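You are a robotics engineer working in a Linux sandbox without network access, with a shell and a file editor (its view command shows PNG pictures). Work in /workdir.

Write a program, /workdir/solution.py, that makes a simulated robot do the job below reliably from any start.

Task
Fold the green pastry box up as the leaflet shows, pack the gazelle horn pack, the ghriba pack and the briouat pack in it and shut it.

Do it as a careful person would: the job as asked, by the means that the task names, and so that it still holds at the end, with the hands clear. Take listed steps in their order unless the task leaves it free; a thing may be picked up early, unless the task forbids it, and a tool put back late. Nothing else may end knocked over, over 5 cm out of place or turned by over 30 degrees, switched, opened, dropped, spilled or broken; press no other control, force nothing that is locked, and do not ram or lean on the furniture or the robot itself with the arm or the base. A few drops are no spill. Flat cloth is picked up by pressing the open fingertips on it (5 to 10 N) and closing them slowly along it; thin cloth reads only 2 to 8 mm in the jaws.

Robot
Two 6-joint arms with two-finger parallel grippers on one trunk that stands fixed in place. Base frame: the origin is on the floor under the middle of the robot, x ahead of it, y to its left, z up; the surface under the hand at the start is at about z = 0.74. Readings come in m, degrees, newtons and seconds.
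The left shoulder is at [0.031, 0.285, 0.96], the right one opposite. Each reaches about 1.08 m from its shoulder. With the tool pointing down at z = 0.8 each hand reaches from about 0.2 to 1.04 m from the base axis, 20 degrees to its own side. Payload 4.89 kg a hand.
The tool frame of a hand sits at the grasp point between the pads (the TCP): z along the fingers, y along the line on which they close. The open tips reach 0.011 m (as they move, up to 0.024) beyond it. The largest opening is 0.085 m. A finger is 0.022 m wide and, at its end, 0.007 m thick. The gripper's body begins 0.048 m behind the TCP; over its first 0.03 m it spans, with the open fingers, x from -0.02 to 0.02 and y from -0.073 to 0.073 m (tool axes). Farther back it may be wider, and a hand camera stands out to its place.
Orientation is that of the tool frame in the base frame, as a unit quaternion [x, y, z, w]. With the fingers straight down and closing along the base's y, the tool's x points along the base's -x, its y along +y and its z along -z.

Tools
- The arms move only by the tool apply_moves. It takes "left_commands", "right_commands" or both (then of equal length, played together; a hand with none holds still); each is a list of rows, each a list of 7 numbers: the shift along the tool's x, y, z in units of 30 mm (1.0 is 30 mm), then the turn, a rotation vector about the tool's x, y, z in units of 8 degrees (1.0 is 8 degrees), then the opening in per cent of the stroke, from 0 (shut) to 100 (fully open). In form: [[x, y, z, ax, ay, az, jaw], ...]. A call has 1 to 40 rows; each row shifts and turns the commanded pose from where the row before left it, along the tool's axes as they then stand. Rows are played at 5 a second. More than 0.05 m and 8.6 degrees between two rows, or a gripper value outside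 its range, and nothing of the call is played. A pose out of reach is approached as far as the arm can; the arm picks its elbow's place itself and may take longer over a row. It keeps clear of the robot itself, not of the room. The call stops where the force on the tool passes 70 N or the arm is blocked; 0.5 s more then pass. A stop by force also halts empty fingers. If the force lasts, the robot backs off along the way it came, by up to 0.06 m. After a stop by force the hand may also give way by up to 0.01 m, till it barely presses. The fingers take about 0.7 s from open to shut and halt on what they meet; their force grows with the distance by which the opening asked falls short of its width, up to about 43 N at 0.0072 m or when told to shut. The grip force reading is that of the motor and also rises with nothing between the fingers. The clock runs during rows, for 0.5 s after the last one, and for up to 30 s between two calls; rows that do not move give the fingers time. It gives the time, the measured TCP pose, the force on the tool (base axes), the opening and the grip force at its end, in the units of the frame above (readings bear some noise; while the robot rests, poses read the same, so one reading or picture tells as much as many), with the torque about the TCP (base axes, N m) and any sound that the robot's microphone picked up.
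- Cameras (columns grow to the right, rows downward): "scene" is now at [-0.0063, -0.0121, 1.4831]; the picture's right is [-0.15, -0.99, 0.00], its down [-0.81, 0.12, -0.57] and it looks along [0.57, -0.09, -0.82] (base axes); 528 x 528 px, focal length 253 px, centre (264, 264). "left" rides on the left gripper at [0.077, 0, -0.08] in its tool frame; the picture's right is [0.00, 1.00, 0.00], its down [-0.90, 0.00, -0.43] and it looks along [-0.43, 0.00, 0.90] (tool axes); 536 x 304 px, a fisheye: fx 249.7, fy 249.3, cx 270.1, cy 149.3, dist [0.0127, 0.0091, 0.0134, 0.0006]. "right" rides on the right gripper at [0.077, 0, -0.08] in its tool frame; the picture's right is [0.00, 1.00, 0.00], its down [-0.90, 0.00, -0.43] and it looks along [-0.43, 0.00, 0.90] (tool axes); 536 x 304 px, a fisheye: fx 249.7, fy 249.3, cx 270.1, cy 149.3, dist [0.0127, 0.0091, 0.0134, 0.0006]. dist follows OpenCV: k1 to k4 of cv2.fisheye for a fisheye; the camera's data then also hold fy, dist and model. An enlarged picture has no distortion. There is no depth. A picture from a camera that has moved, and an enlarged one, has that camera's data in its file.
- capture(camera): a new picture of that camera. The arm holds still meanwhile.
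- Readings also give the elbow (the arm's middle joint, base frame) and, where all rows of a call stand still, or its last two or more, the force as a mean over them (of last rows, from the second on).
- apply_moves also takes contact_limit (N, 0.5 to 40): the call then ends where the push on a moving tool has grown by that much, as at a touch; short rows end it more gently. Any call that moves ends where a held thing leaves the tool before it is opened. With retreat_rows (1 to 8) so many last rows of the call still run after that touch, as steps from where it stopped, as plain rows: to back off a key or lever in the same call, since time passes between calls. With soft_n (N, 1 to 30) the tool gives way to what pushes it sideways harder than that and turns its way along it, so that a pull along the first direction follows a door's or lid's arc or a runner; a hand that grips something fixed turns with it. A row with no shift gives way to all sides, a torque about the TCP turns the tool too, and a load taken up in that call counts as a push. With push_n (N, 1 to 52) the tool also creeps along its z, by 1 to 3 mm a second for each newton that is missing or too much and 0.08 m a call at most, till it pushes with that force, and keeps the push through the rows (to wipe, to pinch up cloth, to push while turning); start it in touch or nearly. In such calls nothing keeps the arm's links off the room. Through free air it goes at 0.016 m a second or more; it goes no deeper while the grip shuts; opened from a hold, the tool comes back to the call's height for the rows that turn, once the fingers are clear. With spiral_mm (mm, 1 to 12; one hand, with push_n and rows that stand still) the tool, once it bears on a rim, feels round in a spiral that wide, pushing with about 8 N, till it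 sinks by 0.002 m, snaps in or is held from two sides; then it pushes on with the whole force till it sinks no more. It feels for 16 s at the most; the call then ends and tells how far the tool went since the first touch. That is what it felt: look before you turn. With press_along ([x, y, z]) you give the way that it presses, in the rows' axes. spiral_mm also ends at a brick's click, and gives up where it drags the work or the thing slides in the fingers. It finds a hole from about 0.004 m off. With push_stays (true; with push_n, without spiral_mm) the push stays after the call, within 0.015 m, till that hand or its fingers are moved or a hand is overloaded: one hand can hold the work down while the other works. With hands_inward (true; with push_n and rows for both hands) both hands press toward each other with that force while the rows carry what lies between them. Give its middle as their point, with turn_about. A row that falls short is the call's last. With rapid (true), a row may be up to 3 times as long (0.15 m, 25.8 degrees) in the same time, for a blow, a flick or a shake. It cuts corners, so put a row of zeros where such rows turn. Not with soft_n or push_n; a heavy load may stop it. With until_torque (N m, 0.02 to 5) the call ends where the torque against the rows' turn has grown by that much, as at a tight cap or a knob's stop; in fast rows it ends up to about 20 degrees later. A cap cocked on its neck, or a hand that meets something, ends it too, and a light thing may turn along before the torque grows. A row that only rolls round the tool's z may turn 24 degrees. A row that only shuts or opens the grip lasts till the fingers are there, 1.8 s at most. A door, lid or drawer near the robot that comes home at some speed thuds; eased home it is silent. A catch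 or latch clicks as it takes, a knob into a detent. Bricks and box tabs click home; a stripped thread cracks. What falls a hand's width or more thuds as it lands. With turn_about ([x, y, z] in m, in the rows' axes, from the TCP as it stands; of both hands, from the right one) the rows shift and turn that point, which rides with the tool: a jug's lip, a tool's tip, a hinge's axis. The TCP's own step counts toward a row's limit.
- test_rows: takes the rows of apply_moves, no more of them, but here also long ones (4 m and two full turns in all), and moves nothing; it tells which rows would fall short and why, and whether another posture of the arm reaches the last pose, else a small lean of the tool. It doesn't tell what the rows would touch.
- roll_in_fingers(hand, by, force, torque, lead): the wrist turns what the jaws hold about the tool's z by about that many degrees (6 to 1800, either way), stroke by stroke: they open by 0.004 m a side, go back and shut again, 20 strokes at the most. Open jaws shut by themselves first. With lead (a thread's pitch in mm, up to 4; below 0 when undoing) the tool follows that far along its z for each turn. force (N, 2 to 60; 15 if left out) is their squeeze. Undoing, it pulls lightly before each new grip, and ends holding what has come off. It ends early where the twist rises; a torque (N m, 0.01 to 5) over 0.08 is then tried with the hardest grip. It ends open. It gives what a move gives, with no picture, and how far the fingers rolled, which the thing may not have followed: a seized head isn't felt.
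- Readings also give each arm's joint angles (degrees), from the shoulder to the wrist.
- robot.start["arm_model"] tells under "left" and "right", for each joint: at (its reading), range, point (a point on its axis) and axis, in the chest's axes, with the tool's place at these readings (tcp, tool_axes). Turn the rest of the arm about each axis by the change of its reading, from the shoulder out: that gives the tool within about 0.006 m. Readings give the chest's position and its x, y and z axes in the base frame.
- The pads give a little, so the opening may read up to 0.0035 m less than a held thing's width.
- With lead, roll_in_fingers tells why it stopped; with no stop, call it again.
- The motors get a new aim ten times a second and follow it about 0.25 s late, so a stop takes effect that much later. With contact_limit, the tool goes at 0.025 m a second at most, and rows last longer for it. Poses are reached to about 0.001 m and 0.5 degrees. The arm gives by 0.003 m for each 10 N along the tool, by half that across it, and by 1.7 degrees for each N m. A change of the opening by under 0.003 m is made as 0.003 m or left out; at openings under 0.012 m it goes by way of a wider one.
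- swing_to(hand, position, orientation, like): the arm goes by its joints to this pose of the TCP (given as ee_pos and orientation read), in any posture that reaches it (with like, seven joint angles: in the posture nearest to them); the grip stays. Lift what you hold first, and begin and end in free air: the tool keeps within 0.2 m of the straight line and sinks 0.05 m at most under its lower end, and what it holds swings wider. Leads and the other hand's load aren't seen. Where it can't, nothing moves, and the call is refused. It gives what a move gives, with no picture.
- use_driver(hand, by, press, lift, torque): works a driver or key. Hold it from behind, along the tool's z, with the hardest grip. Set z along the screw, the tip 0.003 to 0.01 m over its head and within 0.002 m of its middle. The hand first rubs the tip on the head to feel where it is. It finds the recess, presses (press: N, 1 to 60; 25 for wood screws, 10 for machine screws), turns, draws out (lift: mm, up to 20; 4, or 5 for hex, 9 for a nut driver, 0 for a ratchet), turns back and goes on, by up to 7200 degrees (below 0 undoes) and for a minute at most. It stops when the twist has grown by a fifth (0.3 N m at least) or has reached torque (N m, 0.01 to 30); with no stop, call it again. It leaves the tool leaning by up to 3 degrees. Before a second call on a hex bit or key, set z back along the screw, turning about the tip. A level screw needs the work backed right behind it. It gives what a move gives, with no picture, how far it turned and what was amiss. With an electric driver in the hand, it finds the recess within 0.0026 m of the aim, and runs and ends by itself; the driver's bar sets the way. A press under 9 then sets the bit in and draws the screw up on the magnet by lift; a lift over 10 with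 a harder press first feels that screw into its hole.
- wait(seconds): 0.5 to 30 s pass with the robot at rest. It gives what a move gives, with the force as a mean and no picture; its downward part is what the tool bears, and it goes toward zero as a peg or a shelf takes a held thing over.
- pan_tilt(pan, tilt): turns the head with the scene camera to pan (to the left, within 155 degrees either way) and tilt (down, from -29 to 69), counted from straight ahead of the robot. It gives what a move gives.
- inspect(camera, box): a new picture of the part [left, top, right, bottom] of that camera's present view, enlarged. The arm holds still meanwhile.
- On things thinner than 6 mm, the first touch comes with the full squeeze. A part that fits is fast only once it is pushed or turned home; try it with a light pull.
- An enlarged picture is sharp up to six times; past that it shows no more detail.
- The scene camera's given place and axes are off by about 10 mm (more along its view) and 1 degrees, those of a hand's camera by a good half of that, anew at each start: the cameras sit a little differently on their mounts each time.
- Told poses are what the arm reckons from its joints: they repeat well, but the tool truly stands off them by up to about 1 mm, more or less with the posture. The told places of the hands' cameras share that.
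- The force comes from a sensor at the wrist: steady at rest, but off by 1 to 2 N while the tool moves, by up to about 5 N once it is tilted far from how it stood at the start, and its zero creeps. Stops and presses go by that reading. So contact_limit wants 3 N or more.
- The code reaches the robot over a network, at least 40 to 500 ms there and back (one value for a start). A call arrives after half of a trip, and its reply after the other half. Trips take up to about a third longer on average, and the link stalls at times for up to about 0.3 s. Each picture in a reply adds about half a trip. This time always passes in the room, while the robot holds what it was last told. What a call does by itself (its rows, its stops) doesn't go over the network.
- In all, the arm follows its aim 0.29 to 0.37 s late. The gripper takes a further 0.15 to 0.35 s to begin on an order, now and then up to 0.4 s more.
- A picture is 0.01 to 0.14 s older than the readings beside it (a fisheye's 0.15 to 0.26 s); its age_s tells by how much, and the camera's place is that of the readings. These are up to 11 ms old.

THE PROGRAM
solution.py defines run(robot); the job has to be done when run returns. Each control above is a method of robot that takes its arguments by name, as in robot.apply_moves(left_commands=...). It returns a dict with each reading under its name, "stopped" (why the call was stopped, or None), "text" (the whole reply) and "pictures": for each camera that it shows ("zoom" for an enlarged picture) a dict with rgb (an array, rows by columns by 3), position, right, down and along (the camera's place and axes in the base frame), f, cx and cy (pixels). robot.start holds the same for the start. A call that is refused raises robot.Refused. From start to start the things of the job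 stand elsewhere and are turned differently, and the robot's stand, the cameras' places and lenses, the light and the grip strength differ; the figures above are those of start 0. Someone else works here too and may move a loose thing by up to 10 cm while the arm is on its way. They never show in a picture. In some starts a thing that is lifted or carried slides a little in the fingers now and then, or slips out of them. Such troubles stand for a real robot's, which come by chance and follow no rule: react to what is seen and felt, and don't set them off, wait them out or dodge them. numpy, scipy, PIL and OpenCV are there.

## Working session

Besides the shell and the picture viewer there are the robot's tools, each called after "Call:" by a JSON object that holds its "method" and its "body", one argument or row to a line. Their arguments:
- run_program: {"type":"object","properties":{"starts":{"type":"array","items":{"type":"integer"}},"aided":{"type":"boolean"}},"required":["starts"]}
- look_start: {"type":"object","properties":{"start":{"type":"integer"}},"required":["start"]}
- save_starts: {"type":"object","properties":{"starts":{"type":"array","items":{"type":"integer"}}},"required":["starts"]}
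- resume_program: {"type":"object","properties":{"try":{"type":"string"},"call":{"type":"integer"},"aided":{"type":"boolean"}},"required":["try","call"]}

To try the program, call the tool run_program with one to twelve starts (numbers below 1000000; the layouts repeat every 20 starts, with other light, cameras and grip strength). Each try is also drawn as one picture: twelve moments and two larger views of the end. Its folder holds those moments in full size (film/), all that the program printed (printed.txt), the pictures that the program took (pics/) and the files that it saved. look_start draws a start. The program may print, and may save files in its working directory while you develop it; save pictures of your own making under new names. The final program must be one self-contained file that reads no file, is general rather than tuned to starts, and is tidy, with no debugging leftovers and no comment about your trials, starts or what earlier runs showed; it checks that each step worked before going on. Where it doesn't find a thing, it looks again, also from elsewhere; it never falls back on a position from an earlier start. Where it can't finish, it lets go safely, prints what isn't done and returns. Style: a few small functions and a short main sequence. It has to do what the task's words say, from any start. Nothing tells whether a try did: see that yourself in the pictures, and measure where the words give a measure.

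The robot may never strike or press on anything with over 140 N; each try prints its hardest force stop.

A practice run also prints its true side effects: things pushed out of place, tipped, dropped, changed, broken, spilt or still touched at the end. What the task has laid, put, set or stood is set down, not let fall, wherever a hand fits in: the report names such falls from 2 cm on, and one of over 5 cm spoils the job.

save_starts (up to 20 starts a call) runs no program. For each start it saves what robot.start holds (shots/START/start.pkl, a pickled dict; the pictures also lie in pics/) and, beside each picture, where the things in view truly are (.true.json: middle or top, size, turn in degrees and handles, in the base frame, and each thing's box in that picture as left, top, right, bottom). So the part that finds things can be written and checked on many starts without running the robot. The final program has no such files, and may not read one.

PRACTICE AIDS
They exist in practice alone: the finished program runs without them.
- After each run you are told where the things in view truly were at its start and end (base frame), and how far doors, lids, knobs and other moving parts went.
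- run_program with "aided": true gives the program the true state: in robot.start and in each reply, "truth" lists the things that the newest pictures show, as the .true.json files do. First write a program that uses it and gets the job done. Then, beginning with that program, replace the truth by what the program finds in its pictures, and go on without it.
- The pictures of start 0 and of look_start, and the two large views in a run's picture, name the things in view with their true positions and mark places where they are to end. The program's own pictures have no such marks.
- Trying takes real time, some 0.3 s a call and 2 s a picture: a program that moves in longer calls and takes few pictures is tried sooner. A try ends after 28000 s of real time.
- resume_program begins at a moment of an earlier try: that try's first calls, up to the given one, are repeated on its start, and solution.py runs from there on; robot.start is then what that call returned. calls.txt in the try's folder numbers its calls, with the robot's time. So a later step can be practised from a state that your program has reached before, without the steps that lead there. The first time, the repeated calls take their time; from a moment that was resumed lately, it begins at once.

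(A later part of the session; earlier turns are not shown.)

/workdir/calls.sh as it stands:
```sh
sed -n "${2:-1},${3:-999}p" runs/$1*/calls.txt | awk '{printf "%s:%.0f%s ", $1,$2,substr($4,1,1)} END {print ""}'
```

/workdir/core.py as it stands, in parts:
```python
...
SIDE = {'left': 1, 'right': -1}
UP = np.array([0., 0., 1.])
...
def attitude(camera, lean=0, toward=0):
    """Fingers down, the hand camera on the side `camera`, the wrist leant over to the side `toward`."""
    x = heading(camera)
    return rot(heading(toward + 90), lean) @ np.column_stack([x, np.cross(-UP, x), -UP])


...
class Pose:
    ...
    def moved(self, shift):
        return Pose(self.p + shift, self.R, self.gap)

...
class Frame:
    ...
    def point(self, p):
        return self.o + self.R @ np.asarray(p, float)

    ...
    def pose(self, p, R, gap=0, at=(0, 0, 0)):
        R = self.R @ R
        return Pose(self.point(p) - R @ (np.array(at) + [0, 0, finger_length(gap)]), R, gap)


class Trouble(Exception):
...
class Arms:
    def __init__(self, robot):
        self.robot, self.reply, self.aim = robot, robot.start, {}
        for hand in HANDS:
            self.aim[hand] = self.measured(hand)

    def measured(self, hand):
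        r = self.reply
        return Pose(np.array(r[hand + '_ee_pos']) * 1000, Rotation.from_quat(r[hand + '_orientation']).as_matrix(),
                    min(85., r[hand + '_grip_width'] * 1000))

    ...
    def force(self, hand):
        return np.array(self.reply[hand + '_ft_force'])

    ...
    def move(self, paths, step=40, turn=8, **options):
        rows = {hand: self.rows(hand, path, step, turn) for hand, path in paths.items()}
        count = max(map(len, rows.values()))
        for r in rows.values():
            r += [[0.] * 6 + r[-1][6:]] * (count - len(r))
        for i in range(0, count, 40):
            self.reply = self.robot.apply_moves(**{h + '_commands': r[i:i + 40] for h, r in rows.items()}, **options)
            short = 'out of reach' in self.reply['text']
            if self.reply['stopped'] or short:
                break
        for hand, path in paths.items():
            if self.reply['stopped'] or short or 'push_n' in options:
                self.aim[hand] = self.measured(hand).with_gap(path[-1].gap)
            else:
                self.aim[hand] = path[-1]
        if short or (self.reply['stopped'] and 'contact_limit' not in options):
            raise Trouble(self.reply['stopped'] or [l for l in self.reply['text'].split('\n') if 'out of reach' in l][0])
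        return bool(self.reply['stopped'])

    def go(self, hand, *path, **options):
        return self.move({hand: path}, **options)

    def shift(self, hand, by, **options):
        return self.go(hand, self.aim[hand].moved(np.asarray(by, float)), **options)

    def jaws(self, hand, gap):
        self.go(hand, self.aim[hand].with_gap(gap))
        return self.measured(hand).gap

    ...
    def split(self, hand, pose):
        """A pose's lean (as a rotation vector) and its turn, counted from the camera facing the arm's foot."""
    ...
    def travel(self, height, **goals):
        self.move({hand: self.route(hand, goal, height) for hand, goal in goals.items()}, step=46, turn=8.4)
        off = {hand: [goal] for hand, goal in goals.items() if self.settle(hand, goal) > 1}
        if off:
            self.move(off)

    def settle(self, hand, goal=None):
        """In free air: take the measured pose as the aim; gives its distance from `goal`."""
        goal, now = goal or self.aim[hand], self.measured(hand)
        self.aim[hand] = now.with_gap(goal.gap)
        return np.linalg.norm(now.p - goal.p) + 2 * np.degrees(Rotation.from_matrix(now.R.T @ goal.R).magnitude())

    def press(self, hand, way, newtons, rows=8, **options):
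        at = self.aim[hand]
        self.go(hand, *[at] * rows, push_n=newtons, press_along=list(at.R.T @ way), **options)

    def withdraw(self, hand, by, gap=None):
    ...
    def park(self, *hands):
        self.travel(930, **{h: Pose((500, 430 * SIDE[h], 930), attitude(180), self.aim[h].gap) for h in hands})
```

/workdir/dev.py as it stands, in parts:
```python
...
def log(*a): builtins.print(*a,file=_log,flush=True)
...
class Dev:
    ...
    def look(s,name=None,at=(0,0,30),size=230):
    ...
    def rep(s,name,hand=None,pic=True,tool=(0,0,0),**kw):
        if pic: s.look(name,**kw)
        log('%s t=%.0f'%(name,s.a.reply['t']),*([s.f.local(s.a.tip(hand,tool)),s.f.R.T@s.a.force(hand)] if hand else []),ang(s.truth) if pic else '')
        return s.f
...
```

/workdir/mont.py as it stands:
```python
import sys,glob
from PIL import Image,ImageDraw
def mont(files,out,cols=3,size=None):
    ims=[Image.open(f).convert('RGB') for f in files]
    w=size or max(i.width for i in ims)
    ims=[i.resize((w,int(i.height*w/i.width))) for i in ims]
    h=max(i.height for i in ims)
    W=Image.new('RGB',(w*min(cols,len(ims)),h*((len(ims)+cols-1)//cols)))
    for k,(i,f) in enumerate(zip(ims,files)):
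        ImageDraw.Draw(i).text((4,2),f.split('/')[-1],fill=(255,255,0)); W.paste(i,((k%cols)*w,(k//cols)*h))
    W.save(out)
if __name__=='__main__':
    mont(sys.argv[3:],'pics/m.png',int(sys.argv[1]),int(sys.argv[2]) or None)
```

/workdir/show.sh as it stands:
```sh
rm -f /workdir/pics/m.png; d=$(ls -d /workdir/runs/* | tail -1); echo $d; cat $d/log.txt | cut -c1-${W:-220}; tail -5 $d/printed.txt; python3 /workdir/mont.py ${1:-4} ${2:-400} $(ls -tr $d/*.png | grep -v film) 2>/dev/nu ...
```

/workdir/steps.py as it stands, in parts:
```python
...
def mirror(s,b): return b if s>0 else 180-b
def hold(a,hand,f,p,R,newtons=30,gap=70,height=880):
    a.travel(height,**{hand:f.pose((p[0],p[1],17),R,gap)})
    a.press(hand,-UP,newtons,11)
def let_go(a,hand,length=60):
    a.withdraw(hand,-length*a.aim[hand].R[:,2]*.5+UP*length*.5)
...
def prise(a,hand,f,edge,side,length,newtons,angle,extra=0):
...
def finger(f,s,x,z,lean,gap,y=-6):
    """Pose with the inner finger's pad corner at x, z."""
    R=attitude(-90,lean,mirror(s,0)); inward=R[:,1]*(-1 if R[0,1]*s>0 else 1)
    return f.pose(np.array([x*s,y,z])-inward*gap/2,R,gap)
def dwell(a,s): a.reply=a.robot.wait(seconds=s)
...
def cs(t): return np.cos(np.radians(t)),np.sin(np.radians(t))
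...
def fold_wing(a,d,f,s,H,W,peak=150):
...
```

```bash
cd /workdir; ./show.sh 7 200
```

```text
/workdir/runs/037_start18
s t=396 [89.9 -6.   9.9] [-2.1  1.1 -0.3] !box(573,0,741,-90,t0) BW=85 FW=85 LBE=88 LFE=87 RBE=89 RFE=89 RIW=70 ROW=89 RWT=91
p5 t=400 [88.8 -6.2 10. ] [-4.6 -0.6 -0.2] !box(573,0,741,-90,t0) BW=85 FW=85 LBE=88 LFE=87 RBE=89 RFE=89 RIW=72 ROW=89 RWT=91
24.5 []
stopped in row 8 (right hand): the held thing left the tool; the commanded pose is now the measured one
p8 t=403 [91.1 -6.  10.4] [-1.4 -0.5  1. ] !box(573,0,741,-90,t0) BW=85 FW=85 LBE=88 LFE=87 RBE=89 RFE=89 RIW=88 ROW=89 RWT=80
19.900000000000002 []
stopped in row 2 (right hand): the held thing left the tool; the commanded pose is now the measured one
p11 t=405 [96.8 -6.5 10.1] [-0.4 -0.1 -0.1] !box(574,-3,741,-90,t0) BW=85 FW=85 LBE=87 LFE=87 RBE=90 RFE=90 RIW=101 ROW=90 RWT=78
16.1 []
p14 t=409 [97.7 -7.1 10.1] [-1.7  0.1  0.5] !box(573,-32,741,-90,t0) BW=88 FW=88 LBE=87 LFE=87 RBE=90 RFE=90 RIW=98 ROW=90 RWT=81
16.1 ['heard: click, click']
p17 t=412 [99.1 -7.8  9.7] [-3.1 -0.6  0.4] !box(573,-53,742,-90,t0) FW=88 LBE=54 LFE=30 RBE=90 RFE=90 RIW=98 ROW=90 RWT=82
16.400000000000002 []
p5 t=416 [98.9 -7.5  9.7] [-2.7 -0.5  0.4] !box(573,-56,742,-89,t0) FW=88 LBE=49 LFE=26 RBE=90 RFE=90 RIW=98 ROW=90 RWT=82
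16.400000000000002 []
down t=417 [97.9 -7.3  5.6] [-1.3 -0.8  1.6] !box(573,-57,741,-89,t0) FW=88 LBE=48 LFE=26 RBE=90 RFE=90 RIW=97 ROW=90 RWT=83
free t=421 [98.  -8.2 66.4] [-0.6 -0.9 -0.4] !box(573,-57,741,-89,t0) LBE=48 LFE=26 RBE=90 RFE=90 RIW=96 ROW=90 RWT=83
top t=426 [39.3 -0.8  2.4] [ 1.4 -3.3 12.1] !box(573,-56,741,-89,t0) BW=88 FW=88 LBE=48 LFE=26 RBE=90 RFE=90 RIW=96 ROW=90 RWT=83
top t=443 [39.1 -0.8  2.4] [ 0.8 -3.  12.3] !box(573,-56,741,-89,t0) BW=88 FW=88 LBE=48 LFE=26 RBE=90 RFE=90 RIW=96 ROW=90 RWT=83
free t=445 [39.2 -1.1 57.8] [ 0.   0.3 -0.6] !box(573,-56,741,-89,t0) FW=88 LBE=48 LFE=27 RBE=90 RFE=90 RIW=96 ROW=90 RWT=83
free t=466 [39.2 -1.1 57.8] [ 0.1 -0.2 -0.5] !box(573,-56,741,-89,t0) FW=88 LBE=48 LFE=27 RBE=90 RFE=90 RIW=96 ROW=90 RWT=83
```

```bash
cd /workdir
python3 - <<'EOF'
s=open('core.py').read()
s=s.replace("self.robot, self.reply, self.aim = robot, robot.start, {}","self.robot, self.reply, self.aim, self.clicks = robot, robot.start, {}, 0")
s=s.replace("            short = 'out of reach'","            self.clicks += sum(line.count('click') for line in self.reply['text'].split('\\n') if line.startswith('heard'))\n            short = 'out of reach'")
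open('core.py','w').write(s)
EOF
cat >> steps.py <<'EOF'
def roll_side(a,d,f,s,H,W):
    K=dict(at=(90*s,0,40),size=130); out=f.R@[s,0,0]; a.clicks=0
    hold(a,H,f,(-18*s,-6),attitude(mirror(s,180),30,mirror(s,180)),32,16)
    log('held',prise(a,W,f,(209.3*s,0),mirror(s,0),111,8,45,1)); f=d.rep('rel',W,**K)
    A=lambda t: finger(f,s,98.3+95*cs(t)[0]+1.5*cs(t)[1],1.5+95*cs(t)[1]-1.5*cs(t)[0],np.interp(t,[40,90],[45,35]),0,0)
    a.travel(850,**{W:A(4).moved(f.R@[45*s,0,0])})
    def B(t):
        r=np.interp(t,[180,240],[38,50])
        x,z=97+r*cs(t)[0]+3*cs(t)[1],55+r*cs(t)[1]-3*cs(t)[0]
        return finger(f,s,x,z,np.interp(t,[90,170],[35,0]),max(0,108-x) if t>110 else 0,0)
    a.go(W,*[A(t) for t in np.linspace(4,90,10)],*[B(t) for t in np.linspace(90,240,21)],finger(f,s,73,10,0,36,0),step=12); d.rep('B',W,**K)
    a.press(W,out,10,14); d.rep('in',W,**K); log(a.clicks)
    a.press(W,out,4,5); a.settle(W); a.shift(W,-4*UP,step=2); d.rep('down',W,**K); log(a.clicks)
    a.go(W,a.aim[W].moved(-6*out),a.aim[W].moved(-6*out+62*UP),step=20); d.rep('up',W,**K); log(a.clicks)
    a.go(W,f.pose((95*s,0,62),attitude(-90),0)); a.press(W,-UP,15,12); dwell(a,10); d.rep('top',W,**K); log(a.clicks)
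    a.withdraw(W,40*UP); let_go(a,H); a.park(H,W); return d.rep('free',W,**K)
def lid_point(x,s,wall=88,off=0):
    c,n=cs(wall); return np.array([x,59+s*c-off*n,1.5+s*n+off*c])
def fold_flap(a,d,f,W,peak):
    K=dict(at=(0,30,100),size=200); s=-SIDE[W]
    h=lid_point(0,167.6)
    def P(t,r=8,gap=0):
        R=attitude(mirror(s,0),t+2*0,-90); return f.pose(h-r*R[:,2],R,gap)
    a.travel(1000,**{W:P(0,60,45)}); a.go(W,P(0,8,45)); a.jaws(W,0); d.rep('grip',W,**K)
    for t0,t1 in ((0,30),(30,60),(60,peak)):
        a.go(W,*[P(t) for t in np.linspace(t0,t1,6)[1:]]); d.rep('flap',W,**K)
    a.go(W,*[P(t) for t in np.linspace(peak,50,6)[1:]]); a.jaws(W,30); a.go(W,P(50,70,30)); a.travel(1000,**{W:Pose((500,430*SIDE[W],1000),attitude(180),45)}); a.park(W); return d.rep('free',**K)
EOF
cat > solution.py <<'EOF'
import sys; sys.path.insert(0,'/workdir')
from steps import *
@guarded
def run(robot):
    a=Arms(robot); d=Dev(a); f=d.look()
    for s,H,W in ((1,'left','right'),(-1,'right','left')): f=roll_side(a,d,f,s,H,W)
    for s,H,W in ((1,'left','right'),(-1,'right','left')): f=fold_wing(a,d,f,s,H,W,143)
    fold_flap(a,d,f,'right',100)
EOF
```

```text
(no output)
```

Call:
{"method": "resume_program", "body": {
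  "try": "033_start18",
  "call": 116,
  "aided": true
}}

```text
start 18: the program ran to its end; ended at 612 s after 100 calls; force stops 0; side effects: none; picture: runs/038_start18/film.png
truly, at the start (base frame, m): green pastry box middle [0.596, -0.073, 0.741], turned -87.0 degrees; gazelle horn pack middle [0.672, -0.34, 0.749], turned -107.0 degrees; green pastry box inside top [0.599, -0.073, 0.743], turned -87.0 degrees; ghriba pack middle [0.608, 0.231, 0.749], turned -75.0 degrees; briouat pack middle [0.824, -0.28, 0.749], turned 44.0 degrees; green pastry box left inner wall middle [0.585, 0.111, 0.741], turned to 0.0 degrees (shut 90.0, open 0.0); green pastry box left wall top middle [0.587, 0.081, 0.741], turned to 0.0 degrees (shut 90.0, open 0.0); green pastry box left outer wall middle [0.588, 0.052, 0.741], turned to -0.0 degrees (shut 90.0, open 0.0); green pastry box left front ear middle [0.505, 0.043, 0.741], turned to -0.0 degrees (shut 90.0, open 0.0); green pastry box left back ear middle [0.673, 0.052, 0.741], turned to 0.0 degrees (shut 90.0, open 0.0); green pastry box right inner wall middle [0.606, -0.257, 0.741], turned to 0.0 degrees (shut 90.0, open 0.0); green pastry box right wall top middle [0.604, -0.228, 0.741], turned to 0.0 degrees (shut 90.0, open 0.0); green pastry box right back ear middle [0.686, -0.189, 0.741], turned to 0.0 degrees (shut 90.0, open 0.0); green pastry box right outer wall middle [0.603, -0.198, 0.741], turned to -0.0 degrees (shut 90.0, open 0.0); green pastry box right lid wing middle [0.772, -0.17, 0.741], turned to 0.0 degrees (shut 90.0, open 0.0); green pastry box left lid wing middle [0.76, 0.043, 0.741], turned to 0.0 degrees (shut 90.0, open 0.0)
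truly, at the end (base frame, m): green pastry box middle [0.482, 0.346, 0.741], turned -93.0 degrees; gazelle horn pack middle [0.672, -0.34, 0.749], turned -107.0 degrees; green pastry box inside top [0.486, 0.346, 0.743], turned -93.0 degrees; ghriba pack middle [0.599, 0.458, 0.749], turned -91.0 degrees; briouat pack middle [0.824, -0.28, 0.749], turned 44.0 degrees; green pastry box tuck flap middle [0.547, 0.342, 0.932], turned to 0.3 degrees (shut 90.0, open 0.0); green pastry box left lid wing middle [0.533, 0.433, 0.853], turned to 83.0 degrees (shut 90.0, open 0.0); green pastry box lid middle [0.547, 0.342, 0.852], turned to 6.4 degrees (shut 90.0, open 0.0); green pastry box left inner wall middle [0.49, 0.482, 0.808], turned to 28.1 degrees (shut 90.0, open 0.0); green pastry box right lid wing middle [0.523, 0.257, 0.853], turned to 90.9 degrees (shut 90.0, open 0.0); green pastry box left wall top middle [0.49, 0.485, 0.779], turned to 30.6 degrees (shut 90.0, open 0.0); green pastry box left back ear middle [0.524, 0.44, 0.769], turned to 87.2 degrees (shut 90.0, open 0.0); green pastry box left front ear middle [0.453, 0.444, 0.769], turned to 86.7 degrees (shut 90.0, open 0.0); green pastry box left outer wall middle [0.489, 0.464, 0.759], turned to 40.5 degrees (shut 90.0, open 0.0); green pastry box back wall middle [0.544, 0.342, 0.768], turned to 83.6 degrees (shut 90.0, open 0.0); green pastry box front wall middle [0.422, 0.349, 0.768], turned to 85.8 degrees (shut 90.0, open 0.0)
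truly, parts that move: green pastry box left inner wall turns from 90 (shut) to 0 (open) degrees: 0 at the start, -0.5 to 64.2 on the way, 28.1 at the end; green pastry box left wall top turns from 90 (shut) to 0 (open) degrees: 0 at the start, -0.8 to 103.7 on the way, 30.6 at the end; green pastry box left outer wall turns from 90 (shut) to 0 (open) degrees: -0 at the start, -0 to 90.3 on the way, 40.5 at the end; green pastry box left front ear turns from 90 (shut) to 0 (open) degrees: -0 at the start, -0 to 89.8 on the way, 86.7 at the end; green pastry box left back ear turns from 90 (shut) to 0 (open) degrees: 0 at the start, 0 to 89.8 on the way, 87.2 at the end; green pastry box right inner wall turns from 90 (shut) to 0 (open) degrees: 0 at the start, -0.4 to 72.7 on the way, 35.8 at the end; green pastry box right wall top turns from 90 (shut) to 0 (open) degrees: 0 at the start, -0.7 to 94.5 on the way, 53.6 at the end; green pastry box right back ear turns from 90 (shut) to 0 (open) degrees: 0 at the start, 0 to 91.7 on the way, 85.6 at the end
```

```bash
cd /workdir; ./show.sh 7 200
```

```text
/workdir/runs/038_start18
preload 6.999166679731745 [209.   -0.1  -0.3]
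held 1.2024194536914774
rel t=376 [232.6  -0.8  79.1] [-0.6 -0.3  0.5] !box(573,0,741,-90,t0) BW=82 FW=84 LBE=88 LFE=87 RBE=86 RFE=88
B t=394 [90.6 -0.6 10.3] [-1.4 -0.9  1.6] !box(573,0,741,-90,t0) BW=85 FW=85 LBE=88 LFE=87 RBE=90 RFE=90 RIW=63 ROW=89 RWT=94
in t=398 [94.8 -0.6  8.9] [-9.4 -0.6 -1.2] !box(573,0,741,-90,t0) BW=85 FW=85 LBE=88 LFE=87 RBE=89 RFE=89 RIW=68 ROW=89 RWT=93
0
down t=401 [95.2 -0.   8. ] [-4.4 -0.6  5.6] !box(573,0,741,-90,t0) BW=85 FW=85 LBE=88 LFE=87 RBE=89 RFE=89 RIW=73 ROW=89 RWT=90
0
up t=404 [90.2 -0.1 67.5] [ 0.1 -0.2  0.2] !box(573,0,741,-90,t0) BW=85 FW=85 LBE=88 LFE=87 RBE=86 RFE=88 RIW=41 ROW=50 RWT=54
0
top t=420 [100.6   0.3  55. ] [ 9.1 -2.1 10.2] !box(573,1,741,-90,t0) BW=85 FW=85 LBE=88 LFE=87 RBE=86 RFE=88 RIW=17 ROW=37 RWT=94
0
free t=431 [131.6  -0.5 165.8] [-0.2  0.1 -0.3] !box(500,-298,793,-90,t15) BW=84 FW=85 LBE=87 RBE=86 RFE=87 RIW=16 ROW=34 RWT=27
preload 6.2915788694615085 [-209.8   -0.3    0.2]
held 1.496665914932594
rel t=453 [-233.7   13.8   79. ] [0.6 0.2 0.3] !box(496,-298,741,-87,t0) BW=84 FW=85 LFE=86 RBE=85 RFE=87 RIW=27 ROW=39 RWT=42
B t=469 [-92.   -0.1   9.9] [ 1.7 -0.2  2. ] !box(496,-299,741,-87,t0) BW=86 FW=86 LBE=90 LFE=90 LIW=61 LOW=90 LWT=97 RBE=85 RFE=87 ROW=40
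in t=473 [-94.8  -0.3   9.6] [ 9.6  0.4 -1.2] !box(496,-299,741,-87,t0) BW=86 FW=86 LBE=89 LFE=89 LIW=64 LOW=89 LWT=96 RBE=85 RFE=87 ROW=40
0
down t=477 [-94.    0.5   8.1] [ 4.  -0.4  4.8] !box(496,-299,741,-87,t0) BW=86 FW=86 LBE=89 LFE=89 LIW=64 LOW=89 LWT=96 RBE=85 RFE=87 ROW=40
0
up t=479 [-89.   -0.2  67.5] [-0.3 -0.3 -0.6] !box(496,-299,741,-87,t0) BW=86 FW=86 LBE=88 LFE=87 LIW=36 LOW=51 LWT=56 RBE=85 RFE=87 ROW=40
0
top t=495 [-99.8   0.2  49.2] [-9.2 -1.8  9.5] !box(496,-299,741,-87,t0) BW=86 FW=86 LBE=88 LFE=87 LIW=18 LOW=33 LWT=104 RBE=85 RFE=87 ROW=40
0
free t=505 [-124.9   -0.8  165.7] [ 0.5  0.1 -0.8] !box(499,305,778,-91,t21) BW=84 FW=86 LBE=87 LFE=87 LIW=18 LOW=30 LWT=23 RFE=87
grip t=514 [ 42.7  67.7 157.9] [-2.1 -0.1 18.8] !box(499,360,752,-92,t6) BW=85 L=4 LBE=87 RBE=86 RFE=87 RIW=34 ROW=49 RWT=53 TF=-2
wing t=540 [ 63.7  49.4 124.9] [-0.6 -1.4  1.5] !box(485,353,749,-92,t4) BW=70 FW=86 L=18 RBE=86 RFE=87 RIW=36 RLW=152 ROW=50 RWT=54
free t=558 !box(483,346,741,-93,t0) BW=78 FW=86 L=7 LBE=87 LFE=87 LIW=28 LOW=40 LWT=31 RLW=91
grip t=567 [  9.9  64.3 150.4] [-0.9 -0.8  1.3] !box(483,346,741,-93,t0) BW=84 L=7 LBE=87 LFE=87 LIW=28 LWT=31 RBE=86 RIW=36 RLW=91
wing t=591 [-70.8  36.4 124.2] [-2.1 -3.3 -1.2] !box(482,345,742,-93,t0) BW=83 L=7 LBE=87 LFE=87 LIW=28 LLW=139 LOW=40 LWT=31 RIW=36 RLW=91
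free t=607 !box(482,346,741,-93,t0) BW=84 FW=86 L=6 LBE=87 LFE=87 LIW=28 LLW=83 LOW=40 LWT=31 RLW=91
[('left_ee_pos', [0.4991, 0.4303, 0.9297]), ('left_ft_force', [-0.4, 0.2, -0.1]), ('left_grip_force', 21.6), ('right_ee_pos', [0.5443, 0.3116, 1.0021]), ('right_ft_force', [0.0, 0.1, -0.1]), ('right_grip_force', 0.1)] Fi
File "solution.py", line 8, in run
File "/workdir/steps.py", line 183, in fold_flap
core.Trouble: right hand out of reach, approached as far as the arm can: row 20 (row 20: joint 3 at its end (1 is at the shoulder); short by 0.031 m and 3.0 degrees)
```

View /workdir/pics/m.png

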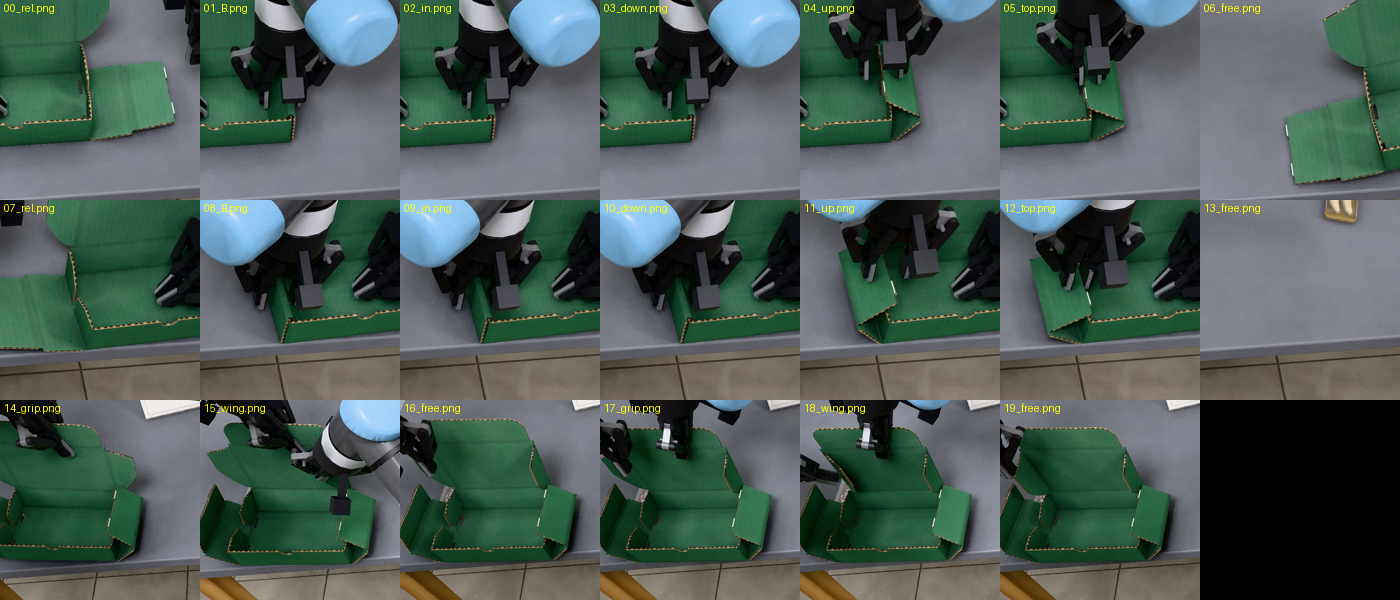

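```bash
cd /workdir
cat >> steps.py <<'EOF'
def roll_side(a,d,f,s,H,W):
    K=dict(at=(90*s,0,40),size=130); out=f.R@[s,0,0]; a.clicks=0
    hold(a,H,f,(-18*s,-6),attitude(mirror(s,180),30,mirror(s,180)),30,16)
    log('held',prise(a,W,f,(209.3*s,0),mirror(s,0),111,8,45,1)); f=d.rep('rel',W,**K)
    A=lambda t: finger(f,s,98.3+95*cs(t)[0]+1.5*cs(t)[1],1.5+95*cs(t)[1]-1.5*cs(t)[0],np.interp(t,[40,90],[45,35]),0,0)
    a.travel(850,**{W:A(4).moved(f.R@[45*s,0,0])})
    def B(t):
        r=np.interp(t,[180,240],[38,50])
        x,z=97+r*cs(t)[0]+3*cs(t)[1],55+r*cs(t)[1]-3*cs(t)[0]
        return finger(f,s,x,z,np.interp(t,[90,170],[35,0]),max(0,108-x) if t>110 else 0,0)
    a.go(W,*[A(t) for t in np.linspace(4,90,10)],*[B(t) for t in np.linspace(90,240,21)],finger(f,s,73,10,0,36,0),step=12); d.rep('B',W,**K)
    for k in range(4):
        try:
            if k==0: a.go(W,f.pose((93*s,0,10),attitude(-90),15),step=5); a.jaws(W,15); d.rep('pinch',W,**K); log(a.clicks,a.measured(W).gap,a.reply[W+'_grip_force'])
            a.press(W,out,8,10); d.rep('in',W,**K); log(a.clicks); break
        except Trouble as e: log(e); a.press(H,-UP,30)
    a.press(W,out,3,5); a.settle(W); a.shift(W,-4*UP,step=2); d.rep('down',W,**K); log(a.clicks)
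    if a.clicks<2: raise Trouble('no click')
    a.jaws(W,28); a.withdraw(W,62*UP); let_go(a,H); a.park(H,W); return d.rep('free',W,**K)
EOF
```

```text
(no output)
```

Call:
{"method": "resume_program", "body": {
  "try": "033_start18",
  "call": 116,
  "aided": true
}}

```text
start 18: the program ran to its end; ended at 404 s after 23 calls; force stops 0; side effects: feast box is still touched; picture: runs/039_start18/film.png
truly, at the start (base frame, m): green pastry box middle [0.596, -0.073, 0.741], turned -87.0 degrees; gazelle horn pack middle [0.672, -0.34, 0.749], turned -107.0 degrees; green pastry box inside top [0.599, -0.073, 0.743], turned -87.0 degrees; ghriba pack middle [0.608, 0.231, 0.749], turned -75.0 degrees; briouat pack middle [0.824, -0.28, 0.749], turned 44.0 degrees; green pastry box left inner wall middle [0.585, 0.111, 0.741], turned to 0.0 degrees (shut 90.0, open 0.0); green pastry box left wall top middle [0.587, 0.081, 0.741], turned to 0.0 degrees (shut 90.0, open 0.0); green pastry box left outer wall middle [0.588, 0.052, 0.741], turned to -0.0 degrees (shut 90.0, open 0.0); green pastry box left front ear middle [0.505, 0.043, 0.741], turned to -0.0 degrees (shut 90.0, open 0.0); green pastry box left back ear middle [0.673, 0.052, 0.741], turned to 0.0 degrees (shut 90.0, open 0.0); green pastry box right inner wall middle [0.606, -0.257, 0.741], turned to 0.0 degrees (shut 90.0, open 0.0); green pastry box right wall top middle [0.604, -0.228, 0.741], turned to 0.0 degrees (shut 90.0, open 0.0); green pastry box right back ear middle [0.686, -0.189, 0.741], turned to 0.0 degrees (shut 90.0, open 0.0); green pastry box right outer wall middle [0.603, -0.198, 0.741], turned to -0.0 degrees (shut 90.0, open 0.0); green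 pastry box right lid wing middle [0.772, -0.17, 0.741], turned to 0.0 degrees (shut 90.0, open 0.0); green pastry box left lid wing middle [0.76, 0.043, 0.741], turned to 0.0 degrees (shut 90.0, open 0.0)
truly, at the end (base frame, m): green pastry box middle [0.573, 0.002, 0.741], turned -90.0 degrees; gazelle horn pack middle [0.672, -0.34, 0.749], turned -107.0 degrees; green pastry box inside top [0.577, 0.002, 0.743], turned -90.0 degrees; ghriba pack middle [0.6, 0.459, 0.749], turned -90.0 degrees; briouat pack middle [0.824, -0.28, 0.749], turned 44.0 degrees; green pastry box right outer wall middle [0.573, -0.123, 0.744], turned to 5.0 degrees (shut 90.0, open 0.0); green pastry box right front ear middle [0.536, -0.102, 0.769], turned to 70.7 degrees (shut 90.0, open 0.0); green pastry box right back ear middle [0.611, -0.102, 0.77], turned to 71.1 degrees (shut 90.0, open 0.0); green pastry box right wall top middle [0.573, -0.153, 0.746], turned to -1.6 degrees (shut 90.0, open 0.0); green pastry box front wall middle [0.512, 0.002, 0.768], turned to 84.2 degrees (shut 90.0, open 0.0); green pastry box right inner wall middle [0.573, -0.182, 0.747], turned to -1.6 degrees (shut 90.0, open 0.0); green pastry box left front ear middle [0.538, 0.098, 0.769], turned to 86.9 degrees (shut 90.0, open 0.0); green pastry box back wall middle [0.636, 0.002, 0.768], turned to 82.1 degrees (shut 90.0, open 0.0); green pastry box left back ear middle [0.61, 0.098, 0.77], turned to 87.4 degrees (shut 90.0, open 0.0); green pastry box left outer wall middle [0.574, 0.127, 0.742], turned to 0.7 degrees (shut 90.0, open 0.0); green pastry box right lid wing middle [0.648, -0.105, 0.853], turned to -0.4 degrees (shut 90.0, open 0.0)
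truly, parts that move: green pastry box left inner wall turns from 90 (shut) to 0 (open) degrees: 0 at the start, 0 to 0.6 on the way, 0.6 at the end; green pastry box left wall top turns from 90 (shut) to 0 (open) degrees: 0 at the start, -0.7 to 0 on the way, -0.6 at the end; green pastry box left outer wall turns from 90 (shut) to 0 (open) degrees: -0 at the start, -0 to 0.8 on the way, 0.7 at the end; green pastry box left front ear turns from 90 (shut) to 0 (open) degrees: -0 at the start, -0 to 87.1 on the way, 86.9 at the end; green pastry box left back ear turns from 90 (shut) to 0 (open) degrees: 0 at the start, 0 to 87.6 on the way, 87.4 at the end; green pastry box right inner wall turns from 90 (shut) to 0 (open) degrees: 0 at the start, -1.6 to 0.4 on the way, -1.6 at the end; green pastry box right wall top turns from 90 (shut) to 0 (open) degrees: 0 at the start, -1.6 to 0 on the way, -1.6 at the end; green pastry box right back ear turns from 90 (shut) to 0 (open) degrees: 0 at the start, 0 to 85.8 on the way, 71.1 at the end
```

```bash
cd /workdir; ./show.sh 8 180
```

```text
/workdir/runs/039_start18
preload 7.4010504111521636 [209.    0.4  -0.2]
held 0.3008068472084802
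rel t=376 [233.8   1.4  79.1] [-0.4 -0.2  0. ] !box(573,0,741,-90,t0) BW=82 FW=84 LBE=88 LFE=87 RBE=86 RFE=88
B t=394 [92.7 -0.  10.3] [-0.3 -1.1  0.1] !box(573,2,741,-90,t0) BW=82 FW=84 LBE=87 LFE=87 RBE=86 RFE=87 RIW=-2 ROW=5 RWT=-2
pinch t=397 [94.5 -0.4  9.3] [-0.1  0.1  0.4] !box(573,2,741,-90,t0) BW=82 FW=84 LBE=87 LFE=87 RBE=86 RFE=87 RIW=-2 ROW=5 RWT=-2
0 14.3 0.1
in t=400 [114.9  -0.1  10.4] [-0.8 -0.2  0. ] !box(573,2,741,-90,t0) BW=82 FW=84 LBE=87 LFE=87 RBE=74 RFE=74 RIW=-2 ROW=5 RWT=-2
0
down t=404 [117.7   0.    6.3] [-0.1 -0.5  0.6] !box(573,2,741,-90,t0) BW=82 FW=84 LBE=87 LFE=87 RBE=71 RFE=71 RIW=-2 ROW=5 RWT=-2
0
[('left_ee_pos', [0.5675, 0.0321, 0.7684]), ('left_ft_force', [-2.6, 3.8, 26.4]), ('left_grip_force', 2.6), ('right_ee_pos', [0.5728, -0.1157, 0.7706]), ('right_ft_force', [-0.5, 0.1, 0.6]), ('right_grip_force', 0.1)] Fi
File "solution.py", line 6, in run
File "/workdir/steps.py", line 204, in roll_side
core.Trouble: no click
```

View /workdir/pics/m.png

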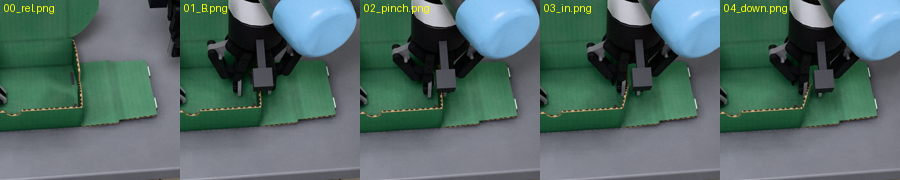

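```bash
cd /workdir
cat >> steps.py <<'EOF'
def crease_side(a,d,f,s,W,tilt=58):
    R=attitude(mirror(s,0),20,mirror(s,180))
    a.travel(870,**{W:f.pose((58*s,-62,45),R,40)})
    a.go(W,f.pose((70*s,-60,16),R,40)); a.jaws(W,0); at=a.aim[W]
    h=f.point((98.3*s,0,1.5)); axis=f.R[:,1]*s
    P=lambda t: Pose(h+rot(axis,t)@(at.p-h),rot(axis,t)@at.R,0)
    a.go(W,*[P(t) for t in np.linspace(0,tilt,9)[1:]]); d.rep('tilt',W,size=250)
    a.go(W,*[P(t) for t in np.linspace(tilt,0,9)[1:]]); a.jaws(W,40); a.withdraw(W,-60*at.R[:,2])
def roll_side(a,d,f,s,H,W):
    K=dict(at=(90*s,0,40),size=130); out=f.R@[s,0,0]; a.clicks=0
    crease_side(a,d,f,s,W); a.park(W); f=d.rep('rel',W,**K)
    hold(a,H,f,(-18*s,-6),attitude(mirror(s,180),30,mirror(s,180)),30,16)
    A=lambda t: finger(f,s,98.3+95*cs(t)[0]+1.5*cs(t)[1],1.5+95*cs(t)[1]-1.5*cs(t)[0],np.interp(t,[40,90],[45,35]),0,0)
    a.travel(850,**{W:A(6).moved(f.R@[45*s,0,0])})
    def B(t):
        r=np.interp(t,[180,240],[38,50])
        x,z=97+r*cs(t)[0]+3*cs(t)[1],55+r*cs(t)[1]-3*cs(t)[0]
        return finger(f,s,x,z,np.interp(t,[90,170],[35,0]),max(0,108-x) if t>110 else 0,0)
    a.go(W,*[A(t) for t in np.linspace(6,90,10)],*[B(t) for t in np.linspace(90,240,21)],finger(f,s,73,10,0,36,0),step=12); d.rep('B',W,**K)
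    for k in range(4):
        try:
            if k==0: a.go(W,f.pose((93*s,0,10),attitude(-90),15),step=5); a.jaws(W,15); d.rep('pinch',W,**K); log(a.clicks,a.measured(W).gap,a.reply[W+'_grip_force'])
            a.press(W,out,8,10); d.rep('in',W,**K); log(a.clicks); break
        except Trouble as e: log(e); a.press(H,-UP,30)
    a.press(W,out,3,5); a.settle(W); a.shift(W,-4*UP,step=2); d.rep('down',W,**K); log(a.clicks)
    if a.clicks<2: raise Trouble('no click')
    a.jaws(W,28); a.withdraw(W,62*UP); let_go(a,H); a.park(H,W); return d.rep('free',W,**K)
EOF
```

```text
(no output)
```

Call:
{"method": "resume_program", "body": {
  "try": "033_start18",
  "call": 116,
  "aided": true
}}

```text
start 18: the program ran to its end; ended at 418 s after 31 calls; force stops 0; side effects: feast box is still touched; feast box right inner is still touched; picture: runs/040_start18/film.png
truly, at the start (base frame, m): green pastry box middle [0.596, -0.073, 0.741], turned -87.0 degrees; gazelle horn pack middle [0.672, -0.34, 0.749], turned -107.0 degrees; green pastry box inside top [0.599, -0.073, 0.743], turned -87.0 degrees; ghriba pack middle [0.608, 0.231, 0.749], turned -75.0 degrees; briouat pack middle [0.824, -0.28, 0.749], turned 44.0 degrees; green pastry box left inner wall middle [0.585, 0.111, 0.741], turned to 0.0 degrees (shut 90.0, open 0.0); green pastry box left wall top middle [0.587, 0.081, 0.741], turned to 0.0 degrees (shut 90.0, open 0.0); green pastry box left outer wall middle [0.588, 0.052, 0.741], turned to -0.0 degrees (shut 90.0, open 0.0); green pastry box left front ear middle [0.505, 0.043, 0.741], turned to -0.0 degrees (shut 90.0, open 0.0); green pastry box left back ear middle [0.673, 0.052, 0.741], turned to 0.0 degrees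 (shut 90.0, open 0.0); green pastry box right inner wall middle [0.606, -0.257, 0.741], turned to 0.0 degrees (shut 90.0, open 0.0); green pastry box right wall top middle [0.604, -0.228, 0.741], turned to 0.0 degrees (shut 90.0, open 0.0); green pastry box right back ear middle [0.686, -0.189, 0.741], turned to 0.0 degrees (shut 90.0, open 0.0); green pastry box right outer wall middle [0.603, -0.198, 0.741], turned to -0.0 degrees (shut 90.0, open 0.0); green pastry box right lid wing middle [0.772, -0.17, 0.741], turned to 0.0 degrees (shut 90.0, open 0.0); green pastry box left lid wing middle [0.76, 0.043, 0.741], turned to 0.0 degrees (shut 90.0, open 0.0)
truly, at the end (base frame, m): green pastry box middle [0.572, -0.001, 0.741], turned -90.0 degrees; gazelle horn pack middle [0.672, -0.34, 0.749], turned -107.0 degrees; green pastry box inside top [0.576, -0.001, 0.743], turned -90.0 degrees; ghriba pack middle [0.6, 0.459, 0.749], turned -90.0 degrees; green pastry box right inner wall middle [0.572, -0.09, 0.771], turned to 100.7 degrees (shut 90.0, open 0.0); green pastry box right outer wall middle [0.572, -0.1, 0.768], turned to 89.2 degrees (shut 90.0, open 0.0); green pastry box right wall top middle [0.572, -0.097, 0.796], turned to 72.2 degrees (shut 90.0, open 0.0); green pastry box right front ear middle [0.538, -0.096, 0.768], turned to 89.5 degrees (shut 90.0, open 0.0); green pastry box right back ear middle [0.608, -0.097, 0.769], turned to 89.4 degrees (shut 90.0, open 0.0); green pastry box front wall middle [0.512, -0.001, 0.768], turned to 87.4 degrees (shut 90.0, open 0.0); green pastry box left front ear middle [0.538, 0.095, 0.768], turned to 87.0 degrees (shut 90.0, open 0.0); green pastry box back wall middle [0.634, -0.001, 0.768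], turned to 84.0 degrees (shut 90.0, open 0.0); green pastry box left back ear middle [0.608, 0.095, 0.769], turned to 87.4 degrees (shut 90.0, open 0.0); green pastry box left outer wall middle [0.572, 0.124, 0.742], turned to 0.1 degrees (shut 90.0, open 0.0); green pastry box right lid wing middle [0.643, -0.108, 0.853], turned to -0.4 degrees (shut 90.0, open 0.0); green pastry box lid middle [0.643, -0.001, 0.851], turned to -0.1 degrees (shut 90.0, open 0.0)
truly, parts that move: green pastry box left inner wall turns from 90 (shut) to 0 (open) degrees: 0 at the start, 0 to 0.6 on the way, 0.6 at the end; green pastry box left wall top turns from 90 (shut) to 0 (open) degrees: 0 at the start, -0.7 to 0 on the way, -0.6 at the end; green pastry box left outer wall turns from 90 (shut) to 0 (open) degrees: -0 at the start, -0 to 0.1 on the way, 0.1 at the end; green pastry box left front ear turns from 90 (shut) to 0 (open) degrees: -0 at the start, -0 to 87.1 on the way, 87 at the end; green pastry box left back ear turns from 90 (shut) to 0 (open) degrees: 0 at the start, 0 to 87.6 on the way, 87.4 at the end; green pastry box right inner wall turns from 90 (shut) to 0 (open) degrees: 0 at the start, 0 to 100.7 on the way, 100.7 at the end; green pastry box right wall top turns from 90 (shut) to 0 (open) degrees: 0 at the start, -0.4 to 87.4 on the way, 72.2 at the end; green pastry box right back ear turns from 90 (shut) to 0 (open) degrees: 0 at the start, 0 to 89.5 on the way, 89.4 at the end
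```

```bash
cd /workdir; ./show.sh 8 180
```

```text
/workdir/runs/040_start18
tilt t=365 [ 49.1 -59.1  32.8] [-2.3  0.4  3.1] !box(571,-45,825,-90,t58) BW=81 FW=90 LBE=88 LFE=87 RBE=85 RFE=87 ROW=58
rel t=377 [429.  -70.4 166.8] [-1.1 -0.5 -0.2] !box(571,-1,741,-90,t0) LFE=87 RBE=85 RFE=87 ROW=26
B t=402 [90.2 -0.7 10.3] [-1.6 -1.3  0.7] !box(572,-1,741,-90,t0) BW=84 FW=87 LBE=87 LFE=87 RBE=89 RFE=89 RIW=70 ROW=88 RWT=87
pinch t=406 [91.9 -1.  11.7] [-4.4 -2.   1.1] !box(572,-1,741,-90,t0) BW=84 FW=87 LBE=87 LFE=87 RBE=89 RFE=89 RIW=97 ROW=89 RWT=74
0 16.1 3.9
stopped in row 9 (right hand): the held thing left the tool; the commanded pose is now the measured one
in t=414 [93.5 -0.9 11.6] [-7.   0.   0.2] !box(572,-1,741,-90,t0) BW=84 FW=87 LBE=87 LFE=87 RBE=89 RFE=90 RIW=100 ROW=89 RWT=72
0
down t=418 [92.9 -0.6  9.5] [-4.7 -0.7  3.9] !box(572,-1,741,-90,t0) BW=84 FW=87 LBE=87 LFE=87 RBE=89 RFE=90 RIW=101 ROW=89 RWT=72
0
[('left_ee_pos', [0.5679, 0.0291, 0.7688]), ('left_ft_force', [-7.3, -0.1, 28.8]), ('left_grip_force', 3.7), ('right_ee_pos', [0.5713, -0.0942, 0.7738]), ('right_ft_force', [-0.7, 4.7, 3.9]), ('right_grip_force', 2.3)] F
File "solution.py", line 6, in run
File "/workdir/steps.py", line 231, in roll_side
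core.Trouble: no click
```

View /workdir/pics/m.png

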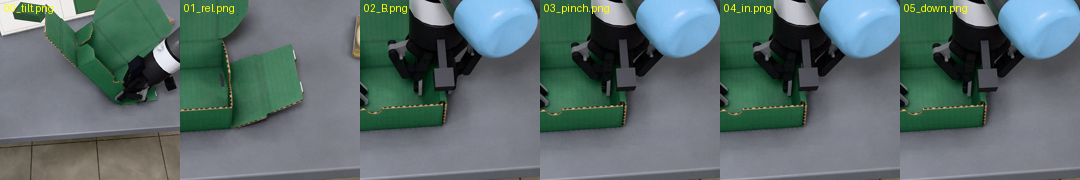

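```bash
cd /workdir; ./calls.sh 040 125; cat > solution.py <<'EOF'
import sys; sys.path.insert(0,'/workdir')
from steps import *
@guarded
def run(robot):
    a=Arms(robot); d=Dev(a); f=d.look(); W='right'; H='left'; s=1
    K=dict(at=(90*s,0,40),size=110); out=f.R@[s,0,0]
    def rep(n): d.rep(n,W,**K); log('   ',a.clicks,'%.1f'%a.measured(W).gap,a.reply[W+'_grip_force'],a.force(H))
    def T(fn,*x,**k):
        try: fn(*x,**k)
        except Trouble as e: log(str(e)[:60]); a.press(H,-UP,30)
    T(a.go,W,f.pose((94*s,0,8),attitude(-90),18),step=5); rep('18')
    for g in (12,0): T(a.jaws,W,g); rep('g%d'%g)
    T(a.press,W,out,10,6); rep('out')
    for g in (12,15,18): T(a.jaws,W,g); rep('g%d'%g)
    T(a.press,W,out,5,6); rep('out')
    a.jaws(W,28); rep('open'); a.withdraw(W,62*UP); rep('up')
EOF
```

```text
125:370a 126:371a 127:376a 128:377a 129:377i 130:382a 131:382a 132:386a 133:389a 134:390a 135:400a 136:402a 137:403i 138:405a 139:406a 140:406i 141:409a 142:411a 143:414a 144:414i 145:417a 146:418a 147:418i 
```

Call:
{"method": "resume_program", "body": {
  "try": "040_start18",
  "call": 137,
  "aided": true
}}

```text
start 18: the program ran to its end; ended at 430 s after 23 calls; force stops 0; side effects: feast box is still touched; picture: runs/041_start18/film.png
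truly, at the start (base frame, m): green pastry box middle [0.596, -0.073, 0.741], turned -87.0 degrees; gazelle horn pack middle [0.672, -0.34, 0.749], turned -107.0 degrees; green pastry box inside top [0.599, -0.073, 0.743], turned -87.0 degrees; ghriba pack middle [0.608, 0.231, 0.749], turned -75.0 degrees; briouat pack middle [0.824, -0.28, 0.749], turned 44.0 degrees; green pastry box left inner wall middle [0.585, 0.111, 0.741], turned to 0.0 degrees (shut 90.0, open 0.0); green pastry box left wall top middle [0.587, 0.081, 0.741], turned to 0.0 degrees (shut 90.0, open 0.0); green pastry box left outer wall middle [0.588, 0.052, 0.741], turned to -0.0 degrees (shut 90.0, open 0.0); green pastry box left front ear middle [0.505, 0.043, 0.741], turned to -0.0 degrees (shut 90.0, open 0.0); green pastry box left back ear middle [0.673, 0.052, 0.741], turned to 0.0 degrees (shut 90.0, open 0.0); green pastry box right inner wall middle [0.606, -0.257, 0.741], turned to 0.0 degrees (shut 90.0, open 0.0); green pastry box right wall top middle [0.604, -0.228, 0.741], turned to 0.0 degrees (shut 90.0, open 0.0); green pastry box right back ear middle [0.686, -0.189, 0.741], turned to 0.0 degrees (shut 90.0, open 0.0); green pastry box right outer wall middle [0.603, -0.198, 0.741], turned to -0.0 degrees (shut 90.0, open 0.0); green pastry box right lid wing middle [0.772, -0.17, 0.741], turned to 0.0 degrees (shut 90.0, open 0.0); green pastry box left lid wing middle [0.76, 0.043, 0.741], turned to 0.0 degrees (shut 90.0, open 0.0)
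truly, at the end (base frame, m): green pastry box middle [0.573, -0.001, 0.741], turned -90.0 degrees; gazelle horn pack middle [0.672, -0.34, 0.749], turned -107.0 degrees; green pastry box inside top [0.577, -0.001, 0.743], turned -90.0 degrees; ghriba pack middle [0.6, 0.459, 0.749], turned -90.0 degrees; green pastry box right wall top middle [0.572, -0.096, 0.796], turned to 71.7 degrees (shut 90.0, open 0.0); green pastry box front wall middle [0.513, -0.001, 0.768], turned to 87.3 degrees (shut 90.0, open 0.0); green pastry box right inner wall middle [0.572, -0.093, 0.771], turned to 107.1 degrees (shut 90.0, open 0.0); green pastry box right outer wall middle [0.572, -0.1, 0.768], turned to 89.8 degrees (shut 90.0, open 0.0); green pastry box left front ear middle [0.539, 0.095, 0.768], turned to 86.9 degrees (shut 90.0, open 0.0); green pastry box back wall middle [0.635, -0.001, 0.768], turned to 84.0 degrees (shut 90.0, open 0.0); green pastry box right lid wing middle [0.643, -0.108, 0.853], turned to -0.4 degrees (shut 90.0, open 0.0); green pastry box right front ear middle [0.538, -0.096, 0.768], turned to 89.5 degrees (shut 90.0, open 0.0); green pastry box right back ear middle [0.608, -0.097, 0.769], turned to 89.5 degrees (shut 90.0, open 0.0); green pastry box left back ear middle [0.609, 0.095, 0.769], turned to 87.4 degrees (shut 90.0, open 0.0); green pastry box left outer wall middle [0.573, 0.124, 0.742], turned to 0.1 degrees (shut 90.0, open 0.0); green pastry box lid middle [0.643, -0.002, 0.851], turned to -0.1 degrees (shut 90.0, open 0.0)
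truly, parts that move: green pastry box left inner wall turns from 90 (shut) to 0 (open) degrees: 0 at the start, 0 to 0.6 on the way, 0.6 at the end; green pastry box left wall top turns from 90 (shut) to 0 (open) degrees: 0 at the start, -0.7 to 0 on the way, -0.6 at the end; green pastry box left outer wall turns from 90 (shut) to 0 (open) degrees: -0 at the start, -0 to 0.1 on the way, 0.1 at the end; green pastry box left front ear turns from 90 (shut) to 0 (open) degrees: -0 at the start, -0 to 87.1 on the way, 86.9 at the end; green pastry box left back ear turns from 90 (shut) to 0 (open) degrees: 0 at the start, 0 to 87.6 on the way, 87.4 at the end; green pastry box right inner wall turns from 90 (shut) to 0 (open) degrees: 0 at the start, 0 to 110.3 on the way, 107.1 at the end; green pastry box right wall top turns from 90 (shut) to 0 (open) degrees: 0 at the start, -0.4 to 87.4 on the way, 71.7 at the end; green pastry box right back ear turns from 90 (shut) to 0 (open) degrees: 0 at the start, 0 to 89.6 on the way, 89.5 at the end
```

```bash
cd /workdir; ./show.sh 8 180 | sed 's/LBE=.. LFE=.. RBE=.. RFE=.. //'
```

```text
/workdir/runs/041_start18
18 t=405 [92.  -0.1  9.7] [-8.6 -0.8  2.3] !box(572,-1,741,-90,t0) BW=84 FW=87 RIW=92 ROW=89 RWT=77
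    0 19.2 4.9 [-4.1 -0.9 32.1]
stopped in row 1 (right hand): the held thing left the tool;
g12 t=411 [94.1 -0.5  8.4] [-0.6 -0.7  0.8] !box(572,-1,741,-90,t0) BW=84 FW=87 RIW=108 ROW=90 RWT=70
    0 11.2 0.2 [-6.5  0.3 30.2]
g0 t=413 [95.2 -0.4  8.2] [2.5 0.6 1.3] !box(572,-1,741,-90,t0) BW=84 FW=87 RIW=110 ROW=90 RWT=70
    0 9.1 24.7 [-6.8  0.3 30.2]
out t=415 [95.6 -0.4  8.3] [-9.7 -0.4  0. ] !box(572,-1,741,-90,t0) BW=84 FW=87 RIW=110 ROW=90 RWT=70
    0 9.1 25.2 [-5.9 -0.7 28.2]
g12 t=418 [95.6 -0.9  8. ] [ 0.6 -0.7  0.2] !box(573,-1,741,-90,t0) BW=84 FW=87 RIW=109 ROW=90 RWT=70
    0 12.3 0.0 [-5.8 -0.2 28.2]
g15 t=420 [95.6 -1.4  8.3] [ 0.1 -1.1  0.1] !box(573,-1,741,-90,t0) BW=84 FW=87 RIW=109 ROW=90 RWT=70
    0 15.0 0.1 [-5.7 -0.3 28. ]
g18 t=423 [95.7 -0.7  8.7] [ 0.1 -0.8  0.1] !box(573,-1,741,-90,t0) BW=84 FW=87 RIW=108 ROW=90 RWT=70
    0 18.5 0.1 [-5.8 -0.5 27.9]
out t=425 [100.2  -0.9   8.2] [-2.8  0.8  0.1] !box(573,-1,741,-90,t0) BW=84 FW=87 RIW=108 ROW=90 RWT=72
    0 18.9 1.6 [-5.3 -0.7 27.9]
open t=427 [101.4  -0.4   8.6] [ 0.1 -0.6 -0.4] !box(573,-1,741,-90,t0) BW=84 FW=87 RIW=107 ROW=90 RWT=72
    0 27.6 0.1 [-5.3 -0.6 27.9]
up t=429 [101.6  -0.7  70.7] [-0.3 -0.5 -0.3] !box(573,-1,741,-90,t0) BW=84 FW=87 RIW=107 ROW=90 RWT=72
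    0 27.6 0.1 [-5.  -0.6 27.6]
```

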